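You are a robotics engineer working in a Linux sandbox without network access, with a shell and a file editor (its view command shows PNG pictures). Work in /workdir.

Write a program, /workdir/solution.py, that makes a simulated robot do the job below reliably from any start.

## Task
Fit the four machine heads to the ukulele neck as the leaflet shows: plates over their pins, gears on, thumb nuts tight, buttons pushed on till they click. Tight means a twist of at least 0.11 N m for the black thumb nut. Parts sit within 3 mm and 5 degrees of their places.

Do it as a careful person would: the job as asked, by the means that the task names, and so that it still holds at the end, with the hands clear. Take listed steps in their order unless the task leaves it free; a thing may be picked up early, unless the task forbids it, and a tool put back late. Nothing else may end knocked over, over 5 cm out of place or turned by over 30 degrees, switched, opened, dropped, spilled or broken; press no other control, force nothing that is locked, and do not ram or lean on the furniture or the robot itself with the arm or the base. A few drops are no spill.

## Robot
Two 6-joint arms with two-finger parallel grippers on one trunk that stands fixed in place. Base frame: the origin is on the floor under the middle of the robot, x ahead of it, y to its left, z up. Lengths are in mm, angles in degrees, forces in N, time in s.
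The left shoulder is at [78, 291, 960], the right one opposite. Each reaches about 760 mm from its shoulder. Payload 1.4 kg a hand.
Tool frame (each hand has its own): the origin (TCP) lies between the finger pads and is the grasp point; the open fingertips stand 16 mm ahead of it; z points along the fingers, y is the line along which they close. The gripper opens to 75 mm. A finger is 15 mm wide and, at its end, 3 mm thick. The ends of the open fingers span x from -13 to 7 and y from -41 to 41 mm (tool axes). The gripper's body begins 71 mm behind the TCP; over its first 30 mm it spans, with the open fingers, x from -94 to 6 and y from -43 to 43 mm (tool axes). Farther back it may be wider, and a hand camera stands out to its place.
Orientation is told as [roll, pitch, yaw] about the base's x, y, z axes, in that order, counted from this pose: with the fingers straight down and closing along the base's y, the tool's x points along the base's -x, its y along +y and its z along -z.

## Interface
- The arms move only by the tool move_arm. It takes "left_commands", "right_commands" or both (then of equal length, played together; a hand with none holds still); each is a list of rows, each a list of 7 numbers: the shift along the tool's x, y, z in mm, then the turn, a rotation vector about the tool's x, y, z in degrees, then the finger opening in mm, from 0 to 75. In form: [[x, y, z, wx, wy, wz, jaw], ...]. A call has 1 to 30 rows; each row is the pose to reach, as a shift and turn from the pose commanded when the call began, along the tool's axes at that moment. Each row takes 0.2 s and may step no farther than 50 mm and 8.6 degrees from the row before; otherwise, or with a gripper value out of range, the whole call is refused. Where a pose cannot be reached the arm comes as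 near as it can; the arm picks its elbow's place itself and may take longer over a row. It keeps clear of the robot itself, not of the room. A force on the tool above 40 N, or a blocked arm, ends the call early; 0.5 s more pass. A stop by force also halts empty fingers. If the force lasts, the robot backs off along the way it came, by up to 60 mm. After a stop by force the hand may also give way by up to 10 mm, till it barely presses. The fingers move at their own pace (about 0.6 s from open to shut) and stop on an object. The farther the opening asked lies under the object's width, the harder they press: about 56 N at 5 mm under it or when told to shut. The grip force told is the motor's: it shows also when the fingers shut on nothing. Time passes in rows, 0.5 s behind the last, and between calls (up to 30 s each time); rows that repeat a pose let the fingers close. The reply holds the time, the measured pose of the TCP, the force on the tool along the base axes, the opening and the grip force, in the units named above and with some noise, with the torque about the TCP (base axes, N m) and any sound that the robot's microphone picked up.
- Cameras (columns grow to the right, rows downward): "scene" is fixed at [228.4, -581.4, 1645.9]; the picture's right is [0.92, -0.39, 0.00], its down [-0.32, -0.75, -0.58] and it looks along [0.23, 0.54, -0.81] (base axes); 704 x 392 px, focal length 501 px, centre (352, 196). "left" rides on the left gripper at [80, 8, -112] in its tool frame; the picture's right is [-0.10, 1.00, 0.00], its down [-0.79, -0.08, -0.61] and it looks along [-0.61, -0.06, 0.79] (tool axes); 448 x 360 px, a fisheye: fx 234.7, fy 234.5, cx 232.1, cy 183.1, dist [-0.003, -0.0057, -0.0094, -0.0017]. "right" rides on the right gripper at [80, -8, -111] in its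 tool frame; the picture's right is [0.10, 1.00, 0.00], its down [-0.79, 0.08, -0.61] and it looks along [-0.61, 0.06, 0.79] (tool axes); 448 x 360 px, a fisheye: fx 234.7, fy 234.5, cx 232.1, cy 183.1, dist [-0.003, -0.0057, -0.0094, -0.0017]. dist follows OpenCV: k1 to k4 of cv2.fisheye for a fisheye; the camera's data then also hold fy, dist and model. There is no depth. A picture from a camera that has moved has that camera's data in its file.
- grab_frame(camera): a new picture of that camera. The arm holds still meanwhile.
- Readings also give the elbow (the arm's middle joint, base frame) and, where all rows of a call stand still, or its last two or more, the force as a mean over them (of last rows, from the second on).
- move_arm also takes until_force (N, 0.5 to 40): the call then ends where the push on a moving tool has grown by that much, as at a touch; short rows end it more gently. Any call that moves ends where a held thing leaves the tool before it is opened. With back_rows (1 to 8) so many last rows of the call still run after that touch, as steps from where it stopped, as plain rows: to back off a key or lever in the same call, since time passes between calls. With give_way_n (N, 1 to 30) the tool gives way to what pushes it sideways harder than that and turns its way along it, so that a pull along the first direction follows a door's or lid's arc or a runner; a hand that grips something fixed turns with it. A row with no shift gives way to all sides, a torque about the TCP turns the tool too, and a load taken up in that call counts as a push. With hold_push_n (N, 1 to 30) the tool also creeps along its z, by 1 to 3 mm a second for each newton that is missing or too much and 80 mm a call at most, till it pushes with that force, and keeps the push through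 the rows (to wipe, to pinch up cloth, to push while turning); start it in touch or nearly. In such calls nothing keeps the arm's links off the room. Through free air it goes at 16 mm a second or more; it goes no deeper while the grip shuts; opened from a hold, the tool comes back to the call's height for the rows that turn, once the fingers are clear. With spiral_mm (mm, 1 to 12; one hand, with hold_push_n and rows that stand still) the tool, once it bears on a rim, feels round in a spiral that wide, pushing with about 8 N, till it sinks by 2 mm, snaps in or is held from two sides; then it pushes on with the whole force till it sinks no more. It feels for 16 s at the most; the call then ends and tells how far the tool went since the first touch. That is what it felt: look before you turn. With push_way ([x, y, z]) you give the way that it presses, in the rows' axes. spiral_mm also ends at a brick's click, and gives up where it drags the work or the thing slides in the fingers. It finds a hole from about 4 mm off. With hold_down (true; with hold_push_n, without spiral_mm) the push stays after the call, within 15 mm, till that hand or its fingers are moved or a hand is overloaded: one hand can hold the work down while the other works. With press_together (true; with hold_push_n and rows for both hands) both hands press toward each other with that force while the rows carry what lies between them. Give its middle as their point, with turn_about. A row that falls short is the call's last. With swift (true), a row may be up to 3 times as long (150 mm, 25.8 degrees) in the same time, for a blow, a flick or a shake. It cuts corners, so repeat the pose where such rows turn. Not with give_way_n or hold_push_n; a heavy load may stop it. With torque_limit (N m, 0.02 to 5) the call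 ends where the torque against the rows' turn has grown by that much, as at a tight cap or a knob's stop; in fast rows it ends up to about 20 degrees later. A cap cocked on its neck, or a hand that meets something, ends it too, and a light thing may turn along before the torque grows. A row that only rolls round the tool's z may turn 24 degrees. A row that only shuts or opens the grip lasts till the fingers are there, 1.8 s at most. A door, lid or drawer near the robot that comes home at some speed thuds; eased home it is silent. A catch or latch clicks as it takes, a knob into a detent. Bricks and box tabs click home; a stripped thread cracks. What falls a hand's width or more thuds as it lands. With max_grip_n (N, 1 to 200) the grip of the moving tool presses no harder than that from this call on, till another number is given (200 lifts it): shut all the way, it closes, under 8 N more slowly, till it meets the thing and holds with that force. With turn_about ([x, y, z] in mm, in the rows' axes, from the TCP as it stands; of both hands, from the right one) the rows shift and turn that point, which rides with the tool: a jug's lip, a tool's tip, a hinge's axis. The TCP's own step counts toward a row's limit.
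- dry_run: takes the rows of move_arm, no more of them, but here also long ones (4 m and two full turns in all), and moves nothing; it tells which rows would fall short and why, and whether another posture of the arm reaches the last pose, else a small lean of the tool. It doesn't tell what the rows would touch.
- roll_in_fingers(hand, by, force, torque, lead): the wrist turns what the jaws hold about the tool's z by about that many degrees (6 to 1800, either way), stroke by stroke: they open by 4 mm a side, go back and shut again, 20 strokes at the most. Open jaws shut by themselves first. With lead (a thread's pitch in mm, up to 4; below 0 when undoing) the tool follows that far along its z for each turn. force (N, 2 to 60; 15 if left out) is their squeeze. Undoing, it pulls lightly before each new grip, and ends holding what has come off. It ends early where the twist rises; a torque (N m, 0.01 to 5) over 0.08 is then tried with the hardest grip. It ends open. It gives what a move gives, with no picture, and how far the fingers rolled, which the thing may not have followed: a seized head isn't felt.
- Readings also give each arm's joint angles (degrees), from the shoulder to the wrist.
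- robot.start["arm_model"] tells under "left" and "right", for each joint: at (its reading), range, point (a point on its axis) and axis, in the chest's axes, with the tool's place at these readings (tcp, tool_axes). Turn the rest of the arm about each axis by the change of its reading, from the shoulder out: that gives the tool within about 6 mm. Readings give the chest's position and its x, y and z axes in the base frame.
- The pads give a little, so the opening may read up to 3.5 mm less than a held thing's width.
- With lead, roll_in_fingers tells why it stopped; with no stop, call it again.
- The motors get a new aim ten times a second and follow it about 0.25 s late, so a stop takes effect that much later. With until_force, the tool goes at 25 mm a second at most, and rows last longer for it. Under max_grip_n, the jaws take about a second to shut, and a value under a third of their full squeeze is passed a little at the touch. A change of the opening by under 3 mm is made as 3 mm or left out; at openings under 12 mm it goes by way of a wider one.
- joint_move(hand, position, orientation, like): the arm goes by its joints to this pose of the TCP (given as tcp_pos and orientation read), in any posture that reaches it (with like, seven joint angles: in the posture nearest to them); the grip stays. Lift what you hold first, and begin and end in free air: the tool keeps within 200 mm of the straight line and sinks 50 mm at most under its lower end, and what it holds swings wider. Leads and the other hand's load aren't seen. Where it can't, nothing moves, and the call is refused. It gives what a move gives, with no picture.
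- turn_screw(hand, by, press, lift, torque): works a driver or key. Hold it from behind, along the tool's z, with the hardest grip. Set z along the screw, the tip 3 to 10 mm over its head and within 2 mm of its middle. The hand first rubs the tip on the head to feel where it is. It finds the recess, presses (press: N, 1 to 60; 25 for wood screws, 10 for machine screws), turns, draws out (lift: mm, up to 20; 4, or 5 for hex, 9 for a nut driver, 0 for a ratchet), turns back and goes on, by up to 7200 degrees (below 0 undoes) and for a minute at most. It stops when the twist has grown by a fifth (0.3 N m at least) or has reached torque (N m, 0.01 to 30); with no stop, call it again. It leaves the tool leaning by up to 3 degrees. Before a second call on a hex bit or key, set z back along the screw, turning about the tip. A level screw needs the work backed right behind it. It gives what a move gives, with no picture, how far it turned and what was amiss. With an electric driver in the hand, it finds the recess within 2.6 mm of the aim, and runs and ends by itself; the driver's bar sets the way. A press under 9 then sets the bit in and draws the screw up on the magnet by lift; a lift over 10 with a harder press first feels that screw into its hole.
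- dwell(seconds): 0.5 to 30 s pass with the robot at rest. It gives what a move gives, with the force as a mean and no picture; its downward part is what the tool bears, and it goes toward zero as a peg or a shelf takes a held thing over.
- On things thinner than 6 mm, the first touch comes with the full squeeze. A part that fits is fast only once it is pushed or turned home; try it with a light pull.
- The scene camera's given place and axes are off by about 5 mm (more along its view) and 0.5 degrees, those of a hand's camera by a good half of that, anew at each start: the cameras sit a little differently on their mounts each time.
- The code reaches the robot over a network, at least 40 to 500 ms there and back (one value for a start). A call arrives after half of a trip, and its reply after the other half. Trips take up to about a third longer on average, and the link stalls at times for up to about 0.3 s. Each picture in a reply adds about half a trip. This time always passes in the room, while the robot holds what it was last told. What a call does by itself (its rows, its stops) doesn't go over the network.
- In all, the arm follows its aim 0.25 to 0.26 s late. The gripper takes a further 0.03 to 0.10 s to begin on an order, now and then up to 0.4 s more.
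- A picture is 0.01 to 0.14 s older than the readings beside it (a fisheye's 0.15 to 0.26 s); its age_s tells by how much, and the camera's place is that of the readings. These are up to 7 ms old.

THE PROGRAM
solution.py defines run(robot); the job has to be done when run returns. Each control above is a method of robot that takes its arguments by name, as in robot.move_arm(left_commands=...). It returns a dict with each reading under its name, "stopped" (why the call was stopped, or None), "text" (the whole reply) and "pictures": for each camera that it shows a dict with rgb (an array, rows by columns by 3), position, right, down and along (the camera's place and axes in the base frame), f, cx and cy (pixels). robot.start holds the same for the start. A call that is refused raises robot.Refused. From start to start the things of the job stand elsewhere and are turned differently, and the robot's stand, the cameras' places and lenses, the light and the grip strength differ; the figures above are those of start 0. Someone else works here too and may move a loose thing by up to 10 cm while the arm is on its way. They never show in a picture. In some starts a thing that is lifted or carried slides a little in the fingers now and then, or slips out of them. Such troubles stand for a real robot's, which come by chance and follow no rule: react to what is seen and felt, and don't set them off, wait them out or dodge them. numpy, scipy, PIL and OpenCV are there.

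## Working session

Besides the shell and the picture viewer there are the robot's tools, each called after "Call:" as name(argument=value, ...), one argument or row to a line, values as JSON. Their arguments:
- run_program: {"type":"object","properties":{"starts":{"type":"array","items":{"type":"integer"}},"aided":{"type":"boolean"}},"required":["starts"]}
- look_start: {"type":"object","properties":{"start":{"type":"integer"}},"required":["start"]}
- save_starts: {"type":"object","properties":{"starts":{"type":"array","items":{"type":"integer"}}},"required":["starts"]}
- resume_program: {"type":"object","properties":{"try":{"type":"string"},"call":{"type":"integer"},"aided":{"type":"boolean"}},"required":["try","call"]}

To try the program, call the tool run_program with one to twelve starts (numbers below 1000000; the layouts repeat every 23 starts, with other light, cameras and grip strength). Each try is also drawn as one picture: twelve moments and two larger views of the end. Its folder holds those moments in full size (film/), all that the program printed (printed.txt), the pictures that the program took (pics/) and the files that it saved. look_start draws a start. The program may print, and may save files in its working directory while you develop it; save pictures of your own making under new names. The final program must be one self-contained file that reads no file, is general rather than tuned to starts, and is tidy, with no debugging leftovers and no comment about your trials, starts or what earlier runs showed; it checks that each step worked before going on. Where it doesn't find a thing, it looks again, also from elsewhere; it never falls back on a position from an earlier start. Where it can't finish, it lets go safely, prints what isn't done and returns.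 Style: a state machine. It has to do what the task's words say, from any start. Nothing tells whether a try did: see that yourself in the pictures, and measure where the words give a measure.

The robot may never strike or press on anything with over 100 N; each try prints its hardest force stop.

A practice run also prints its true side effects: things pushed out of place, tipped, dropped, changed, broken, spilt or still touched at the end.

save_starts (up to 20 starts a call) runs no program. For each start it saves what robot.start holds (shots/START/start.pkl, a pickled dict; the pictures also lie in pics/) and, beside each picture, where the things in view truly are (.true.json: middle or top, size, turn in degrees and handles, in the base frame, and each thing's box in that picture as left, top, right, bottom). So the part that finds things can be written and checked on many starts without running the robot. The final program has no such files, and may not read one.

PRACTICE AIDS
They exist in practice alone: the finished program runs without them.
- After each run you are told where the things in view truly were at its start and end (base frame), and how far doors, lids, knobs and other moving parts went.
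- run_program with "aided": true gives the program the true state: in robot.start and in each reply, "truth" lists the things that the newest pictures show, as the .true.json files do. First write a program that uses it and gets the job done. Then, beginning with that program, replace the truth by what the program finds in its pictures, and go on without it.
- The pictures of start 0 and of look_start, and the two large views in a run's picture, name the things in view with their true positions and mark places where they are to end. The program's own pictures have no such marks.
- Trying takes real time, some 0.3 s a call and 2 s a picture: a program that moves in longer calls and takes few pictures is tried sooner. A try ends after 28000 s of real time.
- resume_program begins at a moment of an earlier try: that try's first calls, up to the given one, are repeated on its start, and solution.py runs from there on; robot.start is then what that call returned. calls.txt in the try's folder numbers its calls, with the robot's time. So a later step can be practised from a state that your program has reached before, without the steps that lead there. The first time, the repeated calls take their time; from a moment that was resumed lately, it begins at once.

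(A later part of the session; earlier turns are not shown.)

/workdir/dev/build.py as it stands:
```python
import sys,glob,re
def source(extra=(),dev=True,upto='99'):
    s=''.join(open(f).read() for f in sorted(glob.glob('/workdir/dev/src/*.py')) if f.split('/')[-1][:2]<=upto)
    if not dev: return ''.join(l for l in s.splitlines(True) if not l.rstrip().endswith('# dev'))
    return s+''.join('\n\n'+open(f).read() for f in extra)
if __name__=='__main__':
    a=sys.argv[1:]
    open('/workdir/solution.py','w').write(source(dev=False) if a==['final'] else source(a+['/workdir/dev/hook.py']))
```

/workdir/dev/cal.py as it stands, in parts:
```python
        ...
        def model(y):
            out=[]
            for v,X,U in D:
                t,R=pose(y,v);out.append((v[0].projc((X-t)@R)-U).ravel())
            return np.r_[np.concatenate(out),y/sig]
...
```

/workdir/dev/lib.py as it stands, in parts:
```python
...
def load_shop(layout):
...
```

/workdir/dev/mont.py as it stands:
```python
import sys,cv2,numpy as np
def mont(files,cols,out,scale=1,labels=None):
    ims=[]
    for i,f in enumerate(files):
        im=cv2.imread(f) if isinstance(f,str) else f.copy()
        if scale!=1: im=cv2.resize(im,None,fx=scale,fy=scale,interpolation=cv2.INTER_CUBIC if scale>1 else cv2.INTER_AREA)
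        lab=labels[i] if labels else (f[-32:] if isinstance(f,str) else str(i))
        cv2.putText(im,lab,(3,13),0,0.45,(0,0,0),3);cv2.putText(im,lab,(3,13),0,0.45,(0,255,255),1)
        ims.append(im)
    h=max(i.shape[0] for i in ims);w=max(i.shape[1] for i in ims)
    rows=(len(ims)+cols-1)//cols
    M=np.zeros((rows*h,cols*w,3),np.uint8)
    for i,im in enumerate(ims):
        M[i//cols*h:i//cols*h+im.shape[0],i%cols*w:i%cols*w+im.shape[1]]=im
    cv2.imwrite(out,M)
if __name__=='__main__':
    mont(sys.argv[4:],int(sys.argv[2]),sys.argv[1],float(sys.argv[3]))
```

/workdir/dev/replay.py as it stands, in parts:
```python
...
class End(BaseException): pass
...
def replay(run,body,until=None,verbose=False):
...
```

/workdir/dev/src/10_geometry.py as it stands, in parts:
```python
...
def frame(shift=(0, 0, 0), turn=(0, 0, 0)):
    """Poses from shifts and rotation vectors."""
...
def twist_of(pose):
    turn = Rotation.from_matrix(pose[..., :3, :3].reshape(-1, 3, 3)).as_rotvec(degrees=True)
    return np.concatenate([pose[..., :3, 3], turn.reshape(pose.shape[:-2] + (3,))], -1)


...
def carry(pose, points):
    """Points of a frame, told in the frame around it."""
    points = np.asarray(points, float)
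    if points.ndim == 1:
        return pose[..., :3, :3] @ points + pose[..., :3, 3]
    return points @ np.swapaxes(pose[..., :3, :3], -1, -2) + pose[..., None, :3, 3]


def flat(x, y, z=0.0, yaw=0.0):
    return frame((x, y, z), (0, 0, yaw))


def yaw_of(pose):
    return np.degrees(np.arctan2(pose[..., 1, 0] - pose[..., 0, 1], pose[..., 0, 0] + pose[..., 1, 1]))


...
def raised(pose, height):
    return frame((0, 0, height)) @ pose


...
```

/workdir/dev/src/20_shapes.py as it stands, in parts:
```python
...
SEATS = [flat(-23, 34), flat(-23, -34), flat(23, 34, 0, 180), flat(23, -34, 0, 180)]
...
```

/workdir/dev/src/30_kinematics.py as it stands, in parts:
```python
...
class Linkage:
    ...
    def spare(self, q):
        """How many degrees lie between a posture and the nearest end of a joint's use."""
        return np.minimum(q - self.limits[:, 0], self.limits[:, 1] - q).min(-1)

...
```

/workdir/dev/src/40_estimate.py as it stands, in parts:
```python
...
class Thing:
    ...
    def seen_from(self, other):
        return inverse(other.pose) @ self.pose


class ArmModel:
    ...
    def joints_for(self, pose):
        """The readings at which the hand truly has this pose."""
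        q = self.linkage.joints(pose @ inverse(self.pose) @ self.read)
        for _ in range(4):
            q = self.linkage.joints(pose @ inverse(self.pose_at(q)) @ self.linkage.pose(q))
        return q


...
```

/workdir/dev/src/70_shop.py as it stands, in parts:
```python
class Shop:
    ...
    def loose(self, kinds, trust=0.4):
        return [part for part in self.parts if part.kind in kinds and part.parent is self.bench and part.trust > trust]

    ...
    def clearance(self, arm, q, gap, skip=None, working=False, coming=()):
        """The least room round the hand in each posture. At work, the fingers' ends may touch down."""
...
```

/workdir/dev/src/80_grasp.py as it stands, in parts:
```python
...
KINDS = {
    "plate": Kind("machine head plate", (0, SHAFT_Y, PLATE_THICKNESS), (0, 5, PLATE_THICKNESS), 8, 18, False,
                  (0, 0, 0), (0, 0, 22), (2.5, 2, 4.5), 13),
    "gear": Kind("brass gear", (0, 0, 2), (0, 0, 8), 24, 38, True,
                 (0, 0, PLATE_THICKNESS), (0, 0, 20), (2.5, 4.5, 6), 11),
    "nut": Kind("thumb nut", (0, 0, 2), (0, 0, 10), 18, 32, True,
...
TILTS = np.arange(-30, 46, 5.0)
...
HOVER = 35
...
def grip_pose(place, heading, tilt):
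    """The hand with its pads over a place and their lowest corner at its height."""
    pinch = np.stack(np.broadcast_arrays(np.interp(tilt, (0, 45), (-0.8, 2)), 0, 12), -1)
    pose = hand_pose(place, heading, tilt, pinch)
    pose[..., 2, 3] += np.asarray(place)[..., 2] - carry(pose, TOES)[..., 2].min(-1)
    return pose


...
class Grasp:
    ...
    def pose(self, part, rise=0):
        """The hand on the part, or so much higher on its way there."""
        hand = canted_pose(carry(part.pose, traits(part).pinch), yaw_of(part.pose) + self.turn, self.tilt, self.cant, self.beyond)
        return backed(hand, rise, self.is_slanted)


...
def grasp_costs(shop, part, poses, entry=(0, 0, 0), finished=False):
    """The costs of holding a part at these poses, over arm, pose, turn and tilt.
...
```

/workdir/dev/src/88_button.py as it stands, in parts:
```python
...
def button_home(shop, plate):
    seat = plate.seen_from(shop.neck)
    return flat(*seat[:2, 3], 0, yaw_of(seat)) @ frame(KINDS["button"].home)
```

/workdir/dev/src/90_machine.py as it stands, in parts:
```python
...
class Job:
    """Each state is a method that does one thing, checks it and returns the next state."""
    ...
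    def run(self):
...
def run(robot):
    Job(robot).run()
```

```bash
cd /workdir && grep -h "] leaflet\|PUSH AT\|LEAFLET" runs/03[1-9]_*/notes.txt runs/040*/notes.txt -H | cut -c1-150; ls dev/*.py | tr '\n' ' '; grep -l -i replay dev/*.py; cat dev/src/75_survey.py
```

```text
runs/031_start28/notes.txt:[22 t=52] leaflet [ 90.77 -92.07 -49.8    0.    -0.     5.2 ] 154.86531
runs/031_start28/notes.txt:[56 t=158] leaflet [101.95 -80.02 -49.8    0.    -0.     2.  ] 342.75867
runs/031_start35/notes.txt:[23 t=57] leaflet [ 99.22 -92.02 -49.8   -0.     0.    -2.6 ] 231.75783
runs/031_start35/notes.txt:[57 t=164] leaflet [ 99.62 -92.02 -49.8   -0.    -0.    -2.6 ] 402.62354
runs/031_start43/notes.txt:[26 t=62] leaflet [  93.99 -125.    -49.8     0.      0.     -0.8 ] 232.0963
runs/031_start43/notes.txt:[58 t=156] leaflet [  90.48 -124.99  -49.8    -0.     -0.     -2.  ] 388.46692
runs/031_start54/notes.txt:[24 t=64] leaflet [  78.94 -139.84  -49.8    -0.     -0.      6.  ] 194.44672
runs/031_start54/notes.txt:[56 t=168] leaflet [  75.82 -139.87  -49.8     0.      0.      5.4 ] 274.86874
runs/031_start54/notes.txt:[105 t=364] PUSH AT 1 [  0. 100.   0.  38.] 20.0
runs/031_start54/notes.txt:[117 t=412] LEAFLET [  96.5  -136.43  -49.79    0.     -0.01    6.08]
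runs/032_start66/notes.txt:[26 t=70] leaflet [  90.79 -125.    -49.8    -0.     -0.     -0.8 ] 224.61714
runs/032_start66/notes.txt:[61 t=182] leaflet [  92.12 -124.98  -49.8    -0.     -0.     -2.6 ] 380.27173
runs/032_start74/notes.txt:[22 t=50] leaflet [ 87.93 -86.06 -49.8   -0.    -0.     4.  ] 154.98477
runs/032_start74/notes.txt:[56 t=160] leaflet [104.05 -77.   -49.8   -0.    -0.     0.6 ] 370.23587
runs/032_start89/notes.txt:[26 t=64] leaflet [  95.18 -121.99  -49.8    -0.     -0.     -2.  ] 235.30064
runs/032_start89/notes.txt:[59 t=167] leaflet [  93.31 -124.97  -49.8     0.     -0.     -3.4 ] 347.64264
runs/032_start97/notes.txt:[22 t=57] leaflet [ 91.88 -86.08 -49.8    0.     0.     4.6 ] 157.84076
runs/032_start97/notes.txt:[56 t=174] leaflet [104.4 -80.  -49.8  -0.   -0.   -0. ] 394.9701
runs/033_start115/notes.txt:[22 t=51] leaflet [ 83.99 -68.17 -49.8   -0.     0.     5.2 ] 137.27681
runs/033_start115/notes.txt:[57 t=161] leaflet [100.67 -59.   -49.8   -0.    -0.     0.6 ] 378.1355
runs/033_start138/notes.txt:[22 t=55] leaflet [ 84.39 -68.17 -49.8   -0.     0.     5.2 ] 148.06836
runs/033_start138/notes.txt:[55 t=165] leaflet [101.07 -59.   -49.8    0.     0.     0.6 ] 405.15625
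runs/033_start69/notes.txt:[22 t=51] leaflet [ 85.83 -68.14 -49.8    0.     0.     4.6 ] 153.13371
runs/033_start69/notes.txt:[56 t=161] leaflet [101.07 -59.   -49.8    0.    -0.     0.6 ] 387.97574
runs/033_start92/notes.txt:[22 t=59] leaflet [ 84.39 -68.17 -49.8   -0.     0.     5.2 ] 151.8844
runs/033_start92/notes.txt:[56 t=176] leaflet [101.07 -59.   -49.8    0.     0.     0.6 ] 383.5588
runs/034_start161/notes.txt:[22 t=60] leaflet [ 82.99 -68.17 -49.8   -0.     0.     5.2 ] 135.4477
runs/034_start161/notes.txt:[56 t=184] leaflet [ 99.27 -59.   -49.8    0.    -0.     0.6 ] 351.37622
runs/034_start32/notes.txt:[26 t=76] leaflet [ 89.04 -74.2  -49.8    0.     0.     6.  ] 169.15329
runs/034_start32/notes.txt:[60 t=195] leaflet [ 99.51 -59.   -49.8   -0.     0.    -0.8 ] 438.0096
runs/034_start60/notes.txt:[24 t=67] leaflet [ 54.56 -35.41 -49.8    0.     0.     6.  ] 161.66461
runs/034_start60/notes.txt:[52 t=146] leaflet [ 57.78 -38.25 -49.8   -0.     0.     4.8 ] 275.37384
runs/034_start60/notes.txt:[52 t=146] PUSH AT 1 [  0. 100.   0.  38.] 20.0
runs/034_start60/notes.txt:[63 t=207] LEAFLET [ 78.58 -37.14 -49.8    0.     0.     4.79]
runs/034_start64/notes.txt:[23 t=68] leaflet [  52.42 -190.64  -49.8     0.      0.      5.4 ] 95.55938
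runs/034_start64/notes.txt:[50 t=151] leaflet [  51.47 -190.56  -49.8    -0.      0.      6.  ] 127.635925
runs/034_start64/notes.txt:[50 t=151] PUSH AT 0 [  0. 100. -30.  50.] 42.0
runs/034_start64/notes.txt:[67 t=233] LEAFLET [  89.59 -193.08  -49.74   -0.01    0.      6.03]
runs/035_start24/notes.txt:[22 t=51] leaflet [  73.91 -124.97  -49.8    -0.      0.     -3.4 ] 171.05196
runs/035_start24/notes.txt:[54 t=151] leaflet [  73.33 -127.97  -49.8     0.     -0.     -3.4 ] 320.07736
runs/035_start26/notes.txt:[23 t=66] leaflet [ 47.64 -86.16 -49.8   -0.    -0.     6.6 ] 152.89099
runs/035_start26/notes.txt:[56 t=174] leaflet [ 47.99 -89.14 -49.8   -0.     0.     6.6 ] 252.80495
runs/035_start26/notes.txt:[87 t=307] PUSH AT 1 [  0. 100.   0.  38.] 42.0
runs/035_start26/notes.txt:[103 t=367] LEAFLET [ 89.68 -81.68 -49.1   -0.03  -0.06   5.39]
runs/035_start55/notes.txt:[26 t=68] leaflet [ 87.47 -71.16 -49.8    0.     0.     5.2 ] 167.38197
runs/035_start55/notes.txt:[58 t=180] leaflet [ 96.81 -56.08 -49.8    0.     0.    -3.2 ] 362.39117
runs/035_start83/notes.txt:[23 t=61] leaflet [ 59.47 -38.39 -49.8    0.     0.     6.  ] 167.52641
runs/035_start83/notes.txt:[51 t=144] leaflet [ 58.4  -35.31 -49.8    0.    -0.     5.2 ] 281.8679
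runs/035_start83/notes.txt:[51 t=144] PUSH AT 1 [  0. 100.   0.  38.] 20.0
runs/035_start83/notes.txt:[62 t=204] LEAFLET [ 79.63 -33.96 -49.8    0.     0.     5.21]
runs/036_start27/notes.txt:[23 t=59] leaflet [ 89.47 -68.1  -49.8   -0.     0.     4.  ] 177.73085
runs/036_start27/notes.txt:[57 t=162] leaflet [103.  -59.  -49.8  -0.   -0.    0. ] 410.1949
runs/036_start34/notes.txt:[22 t=60] leaflet [ 20.92 -36.07 -49.8   -0.    -0.    18.6 ] 78.20634
runs/036_start34/notes.txt:[57 t=184] leaflet [ 70.59 -14.01 -49.8   -0.    -0.     0.6 ] 257.26904
runs/036_start36/notes.txt:[22 t=58] leaflet [ 89.55 -62.08 -49.8   -0.     0.     3.4 ] 198.91391
runs/036_start36/notes.txt:[57 t=171] leaflet [ 97.83 -56.   -49.8   -0.    -0.     0.6 ] 394.7958
runs/036_start38/notes.txt:[22 t=54] leaflet [ 83.91 -98.05 -49.8   -0.    -0.     5.2 ] 143.68446
runs/036_start38/notes.txt:[54 t=160] leaflet [ 96.19 -86.01 -49.8   -0.     0.    -1.4 ] 379.14868
runs/037_start39/notes.txt:[23 t=62] leaflet [ 80.95 -98.07 -49.8   -0.    -0.     6.  ] 209.71313
runs/037_start39/notes.txt:[57 t=171] leaflet [  80.77 -101.06  -49.8    -0.     -0.      6.6 ] 350.33585
runs/037_start40/notes.txt:[22 t=55] leaflet [  74.15 -122.    -49.8    -0.     -0.     -1.2 ] 177.72688
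runs/037_start40/notes.txt:[56 t=165] leaflet [  74.03 -125.    -49.8    -0.     -0.     -1.4 ] 337.6167
runs/037_start42/notes.txt:[23 t=72] leaflet [104.4 -59.  -49.8   0.   -0.    0. ] 252.79575
runs/037_start42/notes.txt:[54 t=178] leaflet [101.6 -59.  -49.8   0.    0.    0. ] 405.0879
runs/037_start44/notes.txt:[22 t=53] leaflet [ 84.23 -83.09 -49.8    0.    -0.     4.6 ] 145.18456
runs/037_start44/notes.txt:[57 t=168] leaflet [ 98.09 -80.   -49.8   -0.    -0.     0.6 ] 361.3296
runs/038_start61/notes.txt:[22 t=51] leaflet [ 85.31 -98.05 -49.8   -0.    -0.     5.2 ] 153.13437
runs/038_start61/notes.txt:[56 t=162] leaflet [ 98.55 -86.   -49.8    0.    -0.     0.6 ] 364.1057
runs/038_start65/notes.txt:[23 t=70] leaflet [103.  -62.  -49.8  -0.    0.   -0. ] 255.73656
runs/038_start65/notes.txt:[56 t=182] leaflet [103.  -62.  -49.8   0.   -0.    0. ] 403.02155
runs/038_start67/notes.txt:[22 t=53] leaflet [ 84.2  -89.12 -49.8   -0.    -0.     6.  ] 144.71086
runs/038_start67/notes.txt:[57 t=160] leaflet [ 97.94 -77.   -49.8   -0.    -0.     0.8 ] 365.95023
runs/038_start90/notes.txt:[22 t=54] leaflet [ 86.39 -95.07 -49.8   -0.     0.     5.4 ] 149.30847
runs/038_start90/notes.txt:[58 t=165] leaflet [ 94.57 -80.01 -49.8   -0.    -0.     1.2 ] 333.14624
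runs/039_start113/notes.txt:[22 t=56] leaflet [ 84.2  -89.12 -49.8    0.    -0.     6.  ] 146.78268
runs/039_start113/notes.txt:[57 t=170] leaflet [ 98.8 -74.  -49.8  -0.    0.   -0. ] 383.52863
runs/039_start136/notes.txt:[22 t=61] leaflet [ 82.49 -80.11 -49.8    0.     0.     4.8 ] 136.06801
runs/039_start136/notes.txt:[57 t=184] leaflet [ 98.4 -74.  -49.8  -0.   -0.    0. ] 370.3888
runs/039_start159/notes.txt:[22 t=53] leaflet [ 82.99 -86.08 -49.8    0.     0.     4.8 ] 146.10822
runs/039_start159/notes.txt:[55 t=147] leaflet [ 97.94 -77.   -49.8   -0.    -0.     0.8 ] 358.6816
runs/039_start182/notes.txt:[22 t=52] leaflet [ 79.82 -89.09 -49.8    0.     0.     5.4 ] 135.81621
runs/039_start182/notes.txt:[58 t=161] leaflet [ 97.  -77.  -49.8   0.   -0.   -0. ] 348.5484
runs/040_start205/notes.txt:[22 t=51] leaflet [ 81.32 -83.07 -49.8   -0.    -0.     4.  ] 144.84761
runs/040_start205/notes.txt:[57 t=155] leaflet [ 98.4 -74.  -49.8  -0.    0.    0. ] 374.59506
runs/040_start206/notes.txt:[22 t=53] leaflet [  49.8  -184.92  -49.8    -0.     -0.     -2.6 ] 89.09349
runs/040_start206/notes.txt:[54 t=151] leaflet [  49.94 -184.91  -49.8    -0.     -0.     -2.8 ] 168.60237
runs/040_start208/notes.txt:[22 t=55] leaflet [  75.47 -124.98  -49.8    -0.      0.     -2.8 ] 174.24252
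runs/040_start208/notes.txt:[56 t=162] leaflet [  73.4  -127.97  -49.8    -0.     -0.     -3.2 ] 316.6324
runs/040_start209/notes.txt:[23 t=67] leaflet [ 97.  -92.  -49.8  -0.    0.    0. ] 239.03891
runs/040_start209/notes.txt:[56 t=173] leaflet [ 99.61 -92.   -49.8   -0.     0.     0.6 ] 396.77594
dev/base.py dev/build.py dev/cache.py dev/cachev.py dev/cal.py dev/cases.py dev/dump.py dev/e1.py dev/e2.py dev/ed.py dev/endtruth.py dev/fake.py dev/geo.py dev/hook.py dev/inhand.py dev/lib.py dev/map.py dev/mock.py dev/mont.py dev/nuthist.py dev/nuts.py dev/passive.py dev/peak.py dev/pics.py dev/puts.py dev/refresh.py dev/replay.py dev/slides.py dev/slips.py dev/t1.py dev/t10.py dev/t11.py dev/t12.py dev/t13.py dev/t14.py dev/t15.py dev/t16.py dev/t17.py dev/t2.py dev/t20.py dev/t21.py dev/t22.py dev/t23.py dev/t24.py dev/t25.py dev/t26.py dev/t27.py dev/t28.py dev/t29.py dev/t3.py dev/t30.py dev/t31.py dev/t32.py dev/t33.py dev/t34.py dev/t35.py dev/t36.py dev/t37.py dev/t4.py dev/t5.py dev/t6.py dev/t7.py dev/t8.py dev/t9.py dev/times.py dev/v.py dev/w.py dev/x_all.py dev/x_aside.py dev/x_bed.py dev/x_cramp.py dev/x_dith.py dev/x_exp.py dev/x_fit.py dev/x_guard.py dev/x_nut.py dev/x_nut21.py dev/x_push.py dev/x_ramp.py dev/x_servo.py dev/x_skew.py dev/x_slide.py dev/x_survey.py dev/x_sweep.py dev/yaws.py dev/cases.py
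dev/dump.py
dev/replay.py
dev/t17.py
dev/t20.py
dev/t21.py
dev/t25.py
dev/t31.py
dev/t35.py
dev/v.py


# -------------------------------------------------------------------------------------- survey

def find_neck(shop):
    """Look about from high up and match the neck's shape to the mahogany that shows."""
    views = []
    for inward, turn in ((-5, 0), (30, 10), (10, -35), (25, 45)):
        for arm in shop.arms:
            way = -np.sign(arm.linkage.foot[1])
            shop.travel(arm, lookout(arm, way * inward, 250, 50, 18, way * turn), 75)
            views.append(shop.look(arm))
            shop.measure_fingers(views[-1])
        if len(views) >= 4:
            merit, x, y, z, yaw = max(match_neck(views, z) for z in arm.linkage.foot[2] - np.arange(120, 241, 30))
            trace("neck", merit, x, y, z, yaw)  # dev
            if merit > 0.4:
                shop.bench = Thing(shop.belief, "bench", None, None, flat(0, 0, z - NECK_HEIGHT), [0, 0, 25, 0, 0, 0])
                shop.neck = Thing(shop.belief, "neck", NECK, shop.bench, flat(x, y, NECK_HEIGHT, yaw), [25, 25, 0.2, 0.05, 0.05, 5])
                return views
    raise Trouble("the neck is not to be seen")


def match_neck(views, z):
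    cells = grid(np.arange(100, 900, 6), np.arange(-700, 700, 6), [z])
    total, count = np.zeros((2, len(cells)), np.float32)
    for view in views:
        colour, shown = view.colours(cells)
        weight = shown / np.linalg.norm(cells - view.camera[:3, 3], axis=1) ** 4 * 400 ** 4
        total += weight * likeness("wood", colour) * ramp(colour[:, 1], 0.25, 0.15)
        count += weight
    wood = (total / (count + 0.05)).reshape(134, 234)
    best = []
    for yaw in range(-90, 91, 5):
        stencil = np.zeros((121, 121), np.uint8)
        for outline in (HEADSTOCK, grid((-22, 22), (-330, -100))[[0, 1, 3, 2]]):
            corners = carry(spin(2, yaw), np.c_[outline, 0 * outline[:, 0]])[:, 1::-1] / 6 + 60
            cv2.fillConvexPoly(stencil, cv2.convexHull(np.round(corners).astype(np.int32)), 1)
        rim = cv2.dilate(stencil, np.ones((11, 11), np.uint8)) - stencil
        merit = cv2.filter2D(wood, -1, (stencil / stencil.sum() - rim / rim.sum()).astype(np.float32), borderType=cv2.BORDER_CONSTANT)
        best.append((merit.max(), *cells[merit.argmax()], yaw))
    return max(best)


def find_leaflet(shop):
    """Find the plane behind the neck in which all views agree on the leaflet's print, then its edges."""
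    def poses(options):
        return shop.neck.pose @ frame(np.c_[options[:, :2], np.full(len(options), -NECK_HEIGHT)]) @ spin(2, options[:, 2])

    def best(options, count):
        marks = (np.array([sample(view.detail, view.picture.project(carry(into @ pose, sheet))) for view, into in views])
                 for pose in poses(options))
        return options[np.argsort([(mark ** 2).sum() - (mark.sum(0) ** 2).sum() for mark in marks])[:count]]

    views = [(view, inverse(view.camera)) for view in shop.survey]
    sheet = carry(spin(1, 30), grid([0], span(220, 6), np.arange(70, 290, 6)))
    coarse = best(grid(np.arange(25, 200, 6), [-110], span(22, 2)), 5)
    middle = poses(best(np.vstack([option + grid(span(4, 1.4), [0], span(1.2, 0.6)) for option in coarse]), 1))[0]
    twists = np.outer(span(180, 3), np.eye(6)[1])
    merit = sum(shop.tracker(view, LEAFLET, shop.leaflet).sparse_scores(into @ middle, twists) for view, into in views)
    local = inverse(shop.bench.pose) @ middle @ twisted(twists[np.argmax(merit)])
    shop.leaflet = Thing(shop.belief, "leaflet", LEAFLET, shop.bench, local, [2, 3, 0, 0, 0, 0.5])
    trace("leaflet", twist_of(shop.leaflet.seen_from(shop.neck)), merit.max())  # dev


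def viewpoints(shop, arm, target, distances, lowest):
    """Postures, clear of everything, from which the camera has the target well in view."""
    options = grid(distances, span(105, 15), np.arange(-20, 41, 10))
    gaze = unit(np.array([0, -0.28, 1.0]))
    points = carry(arm.model.mount, options[:, :1] * gaze)
    poses = hand_pose(target, bearing(target - arm.linkage.foot) + options[:, 1], options[:, 2], points)
    q = arm.model.joints_for(poses)
    tips = carry(poses, TIP)
    fit = (arm.linkage.spare(q) > 6) & (tips[:, 2] > shop.bench.pose[2, 3] + lowest)
    fit[fit] = shop.clearance(arm, q[fit], 75) > 25
    return poses[fit], options[fit]


def orbit(shop, arm, distances, lowest, count):
    """Take views of the headstock from postures that differ as much as they can, until so many have shown it."""
    taken, views = [], []
    for _ in range(count + 2):
        poses, options = viewpoints(shop, arm, shop.neck.pose[:3, 3], distances, lowest)
        if sum(view.anchored for view in views) == count or not len(poses):
            break
        marks = options / (60, 60, 18)
        if taken:
            merit = np.linalg.norm(marks[:, None] - taken, axis=2).min(1) - 0.5 * marks[:, 0] - 0.3 * np.abs(marks[:, 1])
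        else:
            merit = -np.abs(marks[:, 1]) - 0.5 * marks[:, 0]
        taken.append(marks[merit.argmax()])
        shop.travel(arm, poses[merit.argmax()], 75)
        views.append(shop.look(arm))
    return views


def cover(shop, arm, cells, wanted, count, height=190):
    """Take the views that show most of the cells; wanted tells how many more views each needs."""
    options = grid(span(75, 15), np.arange(200, 601, 50), (-15, 0, 15, 30), span(120, 30))
    poses = lookout(arm, options[:, 0], options[:, 1], shop.bench.pose[2, 3] + height - arm.linkage.foot[2], options[:, 2], options[:, 3])
    q = arm.model.joints_for(poses)
    local = carry(inverse(shop.neck.pose) @ poses, (0, 0, 0))
    fit = (arm.linkage.spare(q) > 6) & (np.abs(local[:, 1]) < 330) & (local[:, 0] < 90)
    fit[fit] = shop.clearance(arm, q[fit], 75) > 30
    poses, sample_view = poses[fit], next(view for view in shop.survey if view.model is arm.model)
    worth = []
    for camera in poses @ arm.model.mount:
        shown = sample(sample_view.open_pixels, sample_view.picture.project(carry(inverse(camera), cells))) > 0.5
        shown[shown] = unscreened(shop, camera[:3, 3], cells[shown], margin=3)
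        worth.append(shown * ramp(np.linalg.norm(cells - camera[:3, 3], axis=1), 560, 380))
    worth, views = np.array(worth), []
    for _ in range(count * (len(poses) > 0)):
        gains = worth @ np.maximum(wanted, 0) ** 2
        best = gains.argmax()
        if gains[best] < 0.02 * len(cells):
            break
        wanted -= worth[best]
        shop.travel(arm, poses[best], 75)
        views.append(shop.look(arm))
        worth[np.linalg.norm((poses @ arm.model.mount - poses[best] @ arm.model.mount)[:, :3, 3], axis=1) < 60] = 0
    return views


def bench_cells(shop):
    """Points all over the part of the bench that the arms can get at, and thicker where the headstock hides it."""
    cells, close = (carry(shop.neck.pose, grid(span(x, 22 / density), span(y, 30 / density), [4 - NECK_HEIGHT]))
                    for x, y, density in ((320, 440, 1), (60, 110, 3)))
    cells = np.vstack([cells, close[shop.beside_neck(close) < 14]])
    reach = np.min([np.linalg.norm(cells[:, :2] - arm.linkage.foot[:2], axis=1) for arm in shop.arms], axis=0)
    return cells[(reach < 760) & (shop.distances(cells) > 0) & (shop.beside_neck(cells) > 4)]


def survey(shop):
    shop.neck = shop.leaflet = None
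    for arm in shop.arms:
        arm.model.forget()
    lookouts = find_neck(shop)
    shop.survey = []
    arms = shop.nearest_first(shop.neck.pose[:3, 3])
    for arm in arms:
        shop.park(shop.other(arm))
        shop.survey += orbit(shop, arm, (260, 320, 400, 500), 190, 3)
        if not any(view.anchored and view.model is arm.model for view in shop.survey):
            raise Trouble(f"the {arm.side} camera does not make out the headstock")
    shop.survey += lookouts
    find_leaflet(shop)
    cells = bench_cells(shop)
    wanted = np.full(len(cells), 3.0)
    for arm in arms[::-1]:
        shop.park(shop.other(arm))
        shop.survey += orbit(shop, arm, (180, 220), 95, 2)
        shop.survey += cover(shop, arm, cells, wanted, 5)
    find_leaflet(shop)
    shop.heights = Heights(shop)
```

```bash
cd /workdir && cat dev/replay.py; cat dev/t35.py; cat dev/map.py | head -30
```

```text
from lib import *
import lib,glob
class End(BaseException): pass
class Replay:
    class Refused(Exception): pass
    def __init__(s,run,until=None):
        s.dir=glob.glob(f'/workdir/runs/{run}*')[0];s.start,s.log=pickle.load(open(s.dir+'/log.pkl','rb'));s.n=0;s.until=until or len(s.log)
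        s.files=sorted((f for f in glob.glob(s.dir+'/pics/*.png') if '/000_' not in f),key=lambda f:int(f.split('/')[-1].split('_')[0]));s.k=0
        assert len(s.files)==sum(l[0]=='grab_frame' for l in s.log),len(s.files)
    def __getattr__(s,name):
        def call(**k):
            if s.n>=s.until: raise End('end')
            nm,kw,r=s.log[s.n];s.n+=1
            if nm!=name: raise End(f'call {s.n}: {name} but was {nm}')
            if 'refused' in r: raise s.Refused(r['refused'])
            r=dict(r)
            if r.get('pictures'): r['pictures']={c:dict(p,rgb=cv2.imread(s.files[s.k])[...,::-1].copy()) for c,p in r['pictures'].items()};s.k+=1
            return r
        return call
def replay(run,body,until=None,verbose=False):
    "returns robot, traces; robot.shop is the Shop"
    r=Replay(run,until);T=[]
    def tr(tag,*a): T.append((r.n,tag,*a))
    lib.trace=tr
    lib.note=(lambda *a:print(r.n,*a)) if verbose else (lambda *a:None)
    init=Shop.__init__
    def keep(s,rob): r.shop=s;init(s,rob)
    Shop.__init__=keep
    try: body(r)
    except End as e: print('replay:',e,r.n)
    except Trouble as e: print('trouble',e,r.n)
    finally: Shop.__init__=init
    return r,T
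def script(path):
    exec(open(path).read(),lib.__dict__);return lib.run
"python3 dev/t35.py RUN side call... : hand pose in the neck frame, contact line"
from replay import *
side=sys.argv[2];calls=list(map(int,sys.argv[3:]))
import lib
keep={}
_send=Arm.send
def send(s,*a,**k):
    out=_send(s,*a,**k);n=s.robot.n if hasattr(s.robot,'n') else None
    keep[len([1 for _ in range(1)]) and next(i for i,l in enumerate(s.robot.log,1) if l[2].get('t')==s.reply['t'] and l[0]=='move_arm')]=(inverse(SH[0].neck.pose)@s.pose if SH and SH[0].neck else None,s.force,s.torque,s.gap,inverse(SH[0].neck.pose)@s.model.pose_at(s.linkage.joints(s.linkage.pose(np.array(a[0][-1])))) if SH and SH[0].neck else None)
    return out
Arm.send=send;SH=[]
def go(r):
    j=Job(r);SH.append(j.shop);j.run()
r,T=replay(sys.argv[1],go,max(calls)+1)
for n in calls:
    if n not in keep: continue
    P,F,Tq,gap,G=keep[n];print(n,'tcp',P[:3,3].round(1),'aim',G[:3,3].round(1),'F',F,'T',Tq,'gap',gap)
    if np.linalg.norm(F)>6:
        r0=np.cross(F,Tq)/(F@F)*1000;print('   line',(P[:3,3]+r0).round(),unit(F).round(2))
    for y in (-1,1): print('   tips',*[carry(P,(x,y*(gap/2+1.5),z)).round(1) for x,z in ((6.7,17.6),(-4,17.6),(-13.5,7),(-25.4,-10),(-62,-35))])
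pickle.dump(keep,open('/tmp/keep.pkl','wb'))
"python3 dev/map.py L x y half ... top view of what the shop knows"
from lib import *
ims=[]
A=list(map(int,sys.argv[1:]))
for L,x,y,h in zip(*[iter(A)]*4):
    shop=load_shop(L);H=shop.heights;S=500;z=S/2/h
    px=grid(np.arange(S),np.arange(S));w=np.c_[x-(px[:,0]-S/2)/z,y-(px[:,1]-S/2)/z]
    top=sum(H.at(l,w)*1.0 for l in H.layers);im=np.zeros((S*S,3));im[:]=60;im[H.at(H.bare,w)]=(110,150,170)
    hi=np.max([H.at(l,w)*(k+1) for k,l in enumerate(H.layers)],0);im[hi>0]=cv2.applyColorMap((hi*20).astype(np.uint8)[:,None],cv2.COLORMAP_JET)[hi>0,0]
    im=im.reshape(S,S,3).astype(np.uint8);f=lambda p:np.c_[S/2-(p[:,1]-y)*z,S/2-(p[:,0]-x)*z].astype(np.int32)
    for sh,p,c in [(NECK,shop.neck.pose,(40,60,160)),(LEAFLET,shop.leaflet.pose,(255,255,255)),(PLATFORM,np.eye(4),(0,0,0))]+[(p.shape,p.pose,(0,255,0) if p.trust>.55 else (255,0,255)) for p in shop.parts]:
        for s in sh.body: cv2.polylines(im,[cv2.convexHull(f(carry(p,s.corners)))],True,c,1,cv2.LINE_AA)
    for p in shop.parts: cv2.putText(im,f'{p.kind[0]}{p.trust:.2f}',tuple(map(int,f(p.middle[None])[0]+(8,-8))),0,.4,(255,255,255),1,cv2.LINE_AA)
    for a in shop.arms: cv2.circle(im,tuple(map(int,f(a.linkage.foot[None])[0])),8,(0,0,255),-1)
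    ims.append(label(im,f'L{L}'))
sheet(ims,3)
```

```bash
cd /workdir && cat > dev/t38.py <<'E'
"python3 dev/t38.py RUN ncalls out: replay and store the shop as a mock layout"
from replay import *
r,T=replay(sys.argv[1],lambda r:Job(r).run(),int(sys.argv[2]))
shop=r.shop
print(open('/workdir/dev/cache.py').read() if len(sys.argv)>4 else '')
pickle.dump(dict(start=r.start,arms={k:shop.belief.mean[v] for k,v in shop.belief.blocks.items() if isinstance(k,str)},bench=shop.bench.pose,neck=shop.neck.pose,leaflet=shop.leaflet.pose,parts=[(p.kind,p.pose,p.trust) for p in shop.parts],heights=shop.heights.__dict__),open(f'/workdir/out/shops/{sys.argv[3]}.pkl','wb'))
E
cat dev/cache.py | head -20; python3 dev/t38.py 040_start206 54 122; python3 dev/map.py 122 550 0 250 22 550 0 250 18 550 0 250
```

```text
"cache surveyed shops: python3 dev/cache.py RUN..."
from passive import *
import lib,sys
for run in sys.argv[1:]:
    t=time.time()
    shop=surveyed(run);shop.heights=Heights(shop);shop.heights.leave_out([])
    take_stock(shop,shop.survey,KINDS,shop.neck.pose[:3,3],480)
    start=int(run.split('start')[1])
    state=dict(start=shop.robot.start,mean=shop.belief.mean,
        arms={(a.side,n):shop.belief.mean[shop.belief.blocks[a.side,n]] for a in shop.arms for n in ArmModel.DOUBTS},
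        bench=shop.bench.pose,neck=shop.neck.pose,leaflet=shop.leaflet.pose,parts=[(p.kind,p.pose,p.trust) for p in shop.parts],
        heights={k:v for k,v in shop.heights.__dict__.items()})
    pickle.dump(state,open(f'/workdir/out/shops/{start%23}.pkl','wb'));print(run,time.time()-t,flush=True)
replay: end 54
```

```bash
cd /workdir && sed -i "s/arms={k:shop.belief.mean\[v\] for k,v in shop.belief.blocks.items() if isinstance(k,str)}/arms={(a.side,n):shop.belief.mean[shop.belief.blocks[a.side,n]] for a in shop.arms for n in ArmModel.DOUBTS}/" dev/t38.py && python3 dev/t38.py 040_start206 54 122 && python3 dev/map.py 122 550 0 250 22 550 0 250 18 550 0 250 && cat > dev/t39.py <<'E'
from lib import *
for L in map(int,sys.argv[1:]):
    shop=load_shop(L);button=max(shop.loose(['button']),key=lambda p:p.trust)
    homes=shop.neck.pose@np.array(SEATS[2:])@frame(KINDS['button'].home)
    local=shop.leaflet.local;print(L,twist_of(shop.leaflet.seen_from(shop.neck)),shop.neck.pose[:3,3])
    for h in (1,0):
      H=shop.heights
      if not h: shop.heights=None
      for d in (0,20,32,42,100):
        shop.leaflet.local=local@flat(d,0)
        c=grasp_costs(shop,button,homes,KINDS['button'].entry)
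        print('  heights',h,'d',d,c.min((2,3)).ravel())
      shop.heights=H
E
python3 dev/t39.py 122 22 18
```

```text
replay: end 54

122 [  49.94 -184.91  -49.8    -0.     -0.     -2.8 ] [555.03 -56.4  787.26]
  heights 1 d 0 [  inf   inf 10.53 14.98]
  heights 1 d 20 [ inf  inf 8.86 4.92]
  heights 1 d 32 [ inf  inf 8.86 4.92]
  heights 1 d 42 [ inf  inf 8.86 4.92]
  heights 1 d 100 [ inf  inf 8.86 4.92]
  heights 0 d 0 [  inf   inf 10.53 14.98]
  heights 0 d 20 [ inf  inf 8.86 4.92]
  heights 0 d 32 [ inf  inf 8.86 4.92]
  heights 0 d 42 [ inf  inf 8.86 4.92]
  heights 0 d 100 [ inf  inf 8.86 4.92]
22 [  49.94 -184.91  -49.8    -0.      0.     -2.8 ] [557.87 -60.24 787.2 ]
  heights 1 d 0 [  inf   inf  9.83 14.97]
  heights 1 d 20 [ inf  inf 8.16 4.91]
  heights 1 d 32 [ inf  inf 8.16 4.91]
  heights 1 d 42 [ inf  inf 8.16 4.91]
  heights 1 d 100 [ inf  inf 8.16 4.91]
  heights 0 d 0 [  inf   inf  9.83 14.97]
  heights 0 d 20 [ inf  inf 8.16 4.91]
  heights 0 d 32 [ inf  inf 8.16 4.91]
  heights 0 d 42 [ inf  inf 8.16 4.91]
  heights 0 d 100 [ inf  inf 8.16 4.91]
18 [  50.9  -190.74  -49.8    -0.     -0.      4.6 ] [479.42 292.07 787.36]
  heights 1 d 0 [14.05   inf   inf   inf]
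  heights 1 d 20 [7.18  inf  inf  inf]
  heights 1 d 32 [4.15 4.14  inf  inf]
  heights 1 d 42 [3.13 3.13  inf  inf]
  heights 1 d 100 [2.3 2.3 inf inf]
  heights 0 d 0 [14.05   inf   inf   inf]
  heights 0 d 20 [7.18  inf  inf  inf]
  heights 0 d 32 [4.15 4.14  inf  inf]
  heights 0 d 42 [3.13 3.13  inf  inf]
  heights 0 d 100 [2.3 2.3 inf inf]
```

View /workdir/out/m.png

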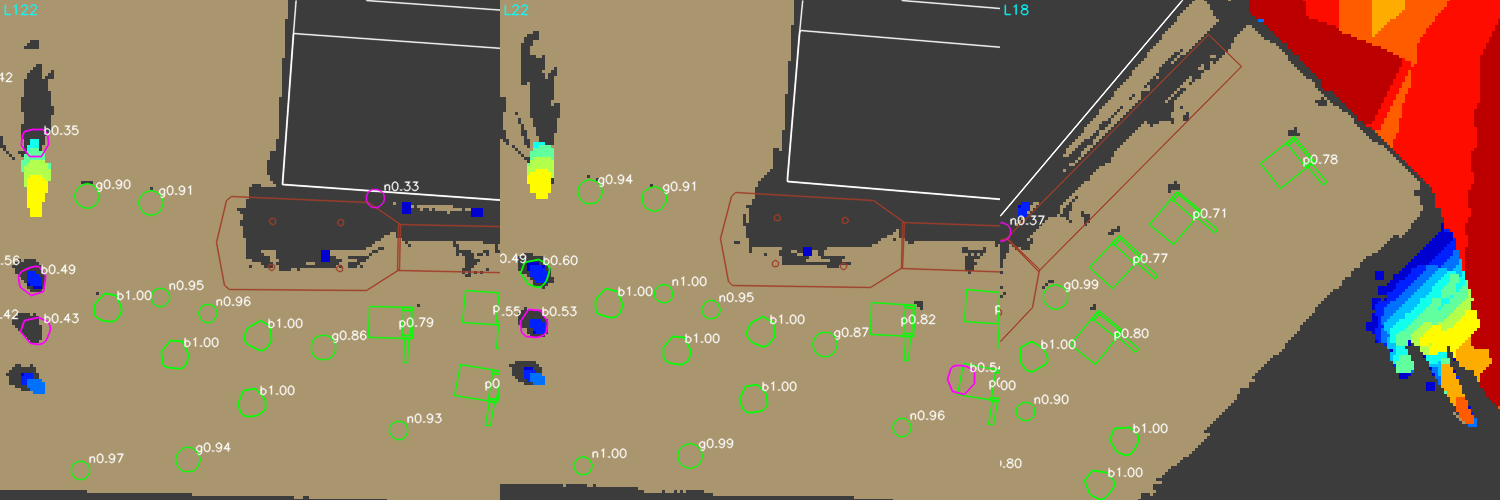

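```bash
cd /workdir && cat > dev/t40.py <<'E'
from replay import *
import lib
J=[]
def go(r):
    J.append(Job(r));J[0].run()
class Stop(BaseException): pass
_ap=Job.approach
def approach(s):
    if s.step.kind=='button' and s.step.seat==2: raise End('here')
    return _ap(s)
Job.approach=approach
r,T=replay('040_start206',go)
job=J[0];shop=job.shop;button=job.part
print(twist_of(shop.leaflet.seen_from(shop.neck)),shop.neck.pose[:3,3],twist_of(job.home),twist_of(SEATS[2]@frame(KINDS['button'].home)))
local=shop.leaflet.local
for nm,homes in (('ideal',shop.neck.pose@np.array(SEATS[2:])@frame(KINDS['button'].home)),('real',shop.neck.pose@np.array([button_home(shop,job.steps['plate',k].part) for k in (2,3)]))):
  for d in (0,3,6,10,20,32,42):
    shop.leaflet.local=local@flat(d,0)
    c=grasp_costs(shop,button,homes,KINDS['button'].entry)
    print(nm,'d',d,c.min((2,3)).ravel(),[np.isfinite(c[1,k]).sum() for k in (0,1)],[TILTS[np.unravel_index(c[1,k].argmin(),c[1,k].shape)[1]] for k in (0,1)],[np.unravel_index(c[1,k].argmin(),c[1,k].shape)[0] for k in (0,1)])
shop.leaflet.local=local
kind=KINDS['button']
for k in (2,3):
  home=shop.neck.pose@button_home(shop,job.steps['plate',k].part)
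  for turn in (0,180):
    hands=grip_pose(carry(home,kind.pinch),yaw_of(home)+turn,TILTS);before=frame(home[:3,:3]@np.array(kind.entry,float))@hands
    arm=shop.arms[1]
    for nm,w in (('on',hands),('before',before),('above',raised(before,HOVER))):
        q=arm.model.joints_for(w);print(k,turn,nm,'spare',arm.linkage.spare(q).round(0),'room',shop.clearance(arm,q,kind.opening,button,True).round(1))
E
python3 dev/t40.py 2>&1 | tail -40 | cut -c1-260
```

```text
bring: the right arm ended early: stopped in row 3 (right hand): the held thing left the tool; the commanded pose is now the measured one
bring: the right arm ended early: stopped in row 4 (right hand): the held thing left the tool; the commanded pose is now the measured one
put_on: the left arm ended early: stopped in row 10 (left hand): the arm was blocked; the commanded pose is now the measured one
replay: here 853
[  51.82 -184.32  -50.27    0.02    0.03   -2.4 ] [554.4  -56.6  791.83] [ 67.19  49.37   1.9    0.     0.   176.87] [ 66.5  50.8   1.9   0.    0.  180. ]
ideal d 0 [  inf   inf  9.63 11.11] [np.int64(1), np.int64(2)] [np.float64(45.0), np.float64(40.0)] [np.int64(1), np.int64(1)]
ideal d 3 [ inf  inf 8.85 7.37] [np.int64(1), np.int64(2)] [np.float64(45.0), np.float64(40.0)] [np.int64(1), np.int64(1)]
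ideal d 6 [ inf  inf 8.81 6.11] [np.int64(1), np.int64(2)] [np.float64(45.0), np.float64(40.0)] [np.int64(1), np.int64(1)]
ideal d 10 [ inf  inf 8.81 5.33] [np.int64(1), np.int64(2)] [np.float64(45.0), np.float64(40.0)] [np.int64(1), np.int64(1)]
ideal d 20 [ inf  inf 8.81 5.28] [np.int64(1), np.int64(2)] [np.float64(45.0), np.float64(40.0)] [np.int64(1), np.int64(1)]
ideal d 32 [ inf  inf 8.81 5.28] [np.int64(1), np.int64(2)] [np.float64(45.0), np.float64(40.0)] [np.int64(1), np.int64(1)]
ideal d 42 [ inf  inf 8.81 5.28] [np.int64(1), np.int64(2)] [np.float64(45.0), np.float64(40.0)] [np.int64(1), np.int64(1)]
real d 0 [  inf   inf   inf 10.85] [np.int64(0), np.int64(3)] [np.float64(-30.0), np.float64(40.0)] [np.int64(0), np.int64(1)]
real d 3 [ inf  inf  inf 7.29] [np.int64(0), np.int64(3)] [np.float64(-30.0), np.float64(40.0)] [np.int64(0), np.int64(1)]
real d 6 [ inf  inf  inf 6.07] [np.int64(0), np.int64(3)] [np.float64(-30.0), np.float64(40.0)] [np.int64(0), np.int64(1)]
real d 10 [ inf  inf  inf 5.36] [np.int64(0), np.int64(3)] [np.float64(-30.0), np.float64(40.0)] [np.int64(0), np.int64(1)]
real d 20 [ inf  inf  inf 5.36] [np.int64(0), np.int64(3)] [np.float64(-30.0), np.float64(40.0)] [np.int64(0), np.int64(1)]
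real d 32 [ inf  inf  inf 5.36] [np.int64(0), np.int64(3)] [np.float64(-30.0), np.float64(40.0)] [np.int64(0), np.int64(1)]
real d 42 [ inf  inf  inf 5.36] [np.int64(0), np.int64(3)] [np.float64(-30.0), np.float64(40.0)] [np.int64(0), np.int64(1)]
2 0 on spare [ -28.  -27.  -27.  -27.  -37.  -52.  -67.  -83. -100. -120. -142. -165. -188. -210. -233. -256.] room [  -8.    -4.1   10.6   65.5   96.    96.    96.    74.4   15.1  -36.6  -45.3  -71.2 -101.4  -55.3  -83.  -142.2]
2 0 before spare [ -29.  -28.  -28.  -33.  -47.  -62.  -78.  -95. -112. -132. -155. -178. -202. -225. -248. -271.] room [  -6.5   -3.7   44.1   96.    96.    96.    96.    40.7  -23.6  -33.9  -73.7  -97.2  -64.5  -75.3 -138.1 -184.2]
2 0 above spare [ -29.  -28.  -28.  -37.  -52.  -67.  -83. -100. -119. -141. -164. -187. -210. -233. -255. -278.] room [  21.2   30.3   78.7   96.    96.    96.    75.7   18.7  -39.5  -43.9  -72.  -104.1  -60.7  -92.5 -147.5 -184.6]
2 180 on spare [-252. -230. -208. -187. -168. -149. -131. -113.  -96.  -79.  -63.  -48.  -33.  -19.    2.   23.] room [-169.8 -123.5  -68.   -57.4  -77.6  -73.2  -42.3  -43.4   40.1   89.8   96.    96.    96.    49.    11.2    8.5]
2 180 before spare [-268. -246. -223. -201. -182. -163. -144. -126. -108.  -90.  -74.  -58.  -43.  -29.  -15.   11.] room [-200.9 -170.9 -119.1  -51.7  -72.1  -68.   -47.9  -40.1   -9.4   69.6   96.    96.    96.    84.1   30.4    5.8]
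2 180 above spare [-273. -252. -230. -208. -187. -168. -150. -131. -114.  -96.  -79.  -63.  -48.  -33.  -19.    3.] room [-195.4 -173.6 -130.2  -69.9  -53.8  -75.1  -68.9  -43.8  -35.7   44.4   86.8   96.    96.    96.    64.8   23.2]
3 0 on spare [ -38.  -38.  -37.  -38.  -38.  -38.  -39.  -56.  -73.  -95. -117. -140. -163. -186. -209. -232.] room [ -8.   -4.1  -0.4   3.2   8.   62.1  96.   96.   94.6  34.8 -30.7 -31.  -65.1 -87.6 -81.  -62.3]
3 0 before spare [ -39.  -38.  -38.  -38.  -39.  -39.  -50.  -68.  -85. -107. -131. -154. -178. -201. -225. -248.] room [  -6.4   -3.8    0.2   -0.    39.3   95.6   96.    96.    61.4   -8.9  -40.7  -72.3  -84.7  -94.8  -55.  -108.7]
3 0 above spare [ -39.  -38.  -38.  -38.  -39.  -39.  -56.  -73.  -94. -116. -140. -163. -186. -209. -232. -254.] room [  18.4   18.1   17.7   18.7   78.4   96.    96.    96.    39.2  -29.7  -35.2  -64.5  -90.3  -75.6  -66.  -118.3]
3 180 on spare [-229. -207. -185. -162. -143. -124. -105.  -87.  -69.  -52.  -36.  -20.    5.   26.   38.   47.] room [-94.  -49.3 -84.1 -80.9 -66.9 -44.8 -30.9  61.9  96.   96.   96.   53.7  15.6  13.5  11.    8.4]
3 180 before spare [-246. -223. -200. -177. -157. -138. -118.  -99.  -81.  -64.  -47.  -31.  -15.   14.   30.   41.] room [-149.5  -94.1  -60.8  -90.9  -75.4  -43.4  -29.6    8.2   75.7   96.    96.    93.    29.7    2.7    2.7    2.9]
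3 180 above spare [-252. -230. -207. -185. -162. -143. -124. -105.  -87.  -69.  -52.  -36.  -20.    5.   26.   38.] room [-152.6 -104.8  -48.   -80.   -80.9  -64.   -45.   -26.8   66.1   96.    96.    96.    68.4   20.2   20.2   20.4]
```

```bash
cd /workdir && cat > dev/t41.py <<'E'
from lib import *
for L in range(23):
    shop=load_shop(L);button=max(shop.loose(['button']),key=lambda p:p.trust)
    homes=shop.neck.pose@np.array(SEATS[2:])@frame(KINDS['button'].home)
    local=shop.leaflet.local;out=[]
    for fin in (0,1):
      shop.fitted={(k,s) for k in ('plate','gear','nut') for s in range(4)} if fin else set()
      for d in (-6,0,20,32,42):
        shop.leaflet.local=local@flat(d,0)
        out.append(grasp_costs(shop,button,homes,KINDS['button'].entry).min((0,2,3)).max())
    shop.leaflet.local=local
    print(L,twist_of(shop.leaflet.seen_from(shop.neck))[[0,1,5]].round(),np.round(out[:5],1),np.round(out[5:],1))
E
python3 dev/t41.py
```

```text
0 [ 99. -59.   1.] [5.4 5.4 5.4 5.4 5.4] [6.3 6.3 6.3 6.3 6.3]
1 [  76. -131.   -4.] [6. 6. 6. 6. 6.] [6.9 6.9 6.9 6.9 6.9]
2 [101. -86.  -1.] [3.1 3.1 3.1 3.1 3.1] [3.1 3.1 3.1 3.1 3.1]
3 [ 50. -86.   6.] [inf inf inf 4.9 4.4] [inf inf inf 4.9 4.5]
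4 [101. -59.  -0.] [3.6 3.6 3.6 3.6 3.6] [3.6 3.6 3.6 3.6 3.6]
5 [104. -77.   1.] [5.2 5.2 5.2 5.2 5.2] [6.1 6.1 6.1 6.1 6.1]
6 [100. -65.  -1.] [3.1 3.1 3.1 3.1 3.1] [3.1 3.1 3.1 3.1 3.1]
7 [ 59. -77.   3.] [inf inf 4.6 4.6 4.6] [inf inf 4.7 4.7 4.7]
8 [  74. -137.    6.] [inf inf 3.6 3.6 3.6] [inf inf 3.6 3.6 3.6]
9 [101. -62.   1.] [5.3 5.3 5.3 5.3 5.3] [6.2 6.2 6.2 6.2 6.2]
10 [ 71. -56.   2.] [7.  5.1 4.8 4.8 4.8] [7.  5.1 4.9 4.9 4.9]
11 [ 75. -14.   1.] [5.9 5.5 5.5 5.5 5.5] [6.4 6.4 6.4 6.4 6.4]
12 [ 99. -92.  -3.] [4.4 4.4 4.4 4.4 4.4] [4.4 4.4 4.4 4.4 4.4]
13 [100. -53.  -1.] [3.6 3.6 3.6 3.6 3.6] [3.6 3.6 3.6 3.6 3.6]
14 [ 56. -38.   6.] [inf inf 4.6 3.1 2.8] [inf inf 4.6 3.1 2.8]
15 [ 99. -86.   1.] [5.5 5.5 5.5 5.5 5.5] [6.3 6.3 6.3 6.3 6.3]
16 [  81. -101.    6.] [17.4  5.4  3.6  3.6  3.6] [17.4  5.4  3.6  3.6  3.6]
17 [  73. -122.   -1.] [6.3 6.1 6.1 6.1 6.1] [7. 7. 7. 7. 7.]
18 [  51. -191.    5.] [inf inf inf 4.2 3.1] [inf inf inf 4.2 3.1]
19 [103. -62.   0.] [3.1 3.1 3.1 3.1 3.1] [3.1 3.1 3.1 3.1 3.1]
20 [  90. -122.   -3.] [5.2 5.2 5.2 5.2 5.2] [6. 6. 6. 6. 6.]
21 [ 98. -74.   1.] [5.2 5.2 5.2 5.2 5.2] [6.1 6.1 6.1 6.1 6.1]
22 [  50. -185.   -3.] [ inf 15.   8.2  8.2  8.2] [ inf 15.   9.1  9.1  9.1]
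```

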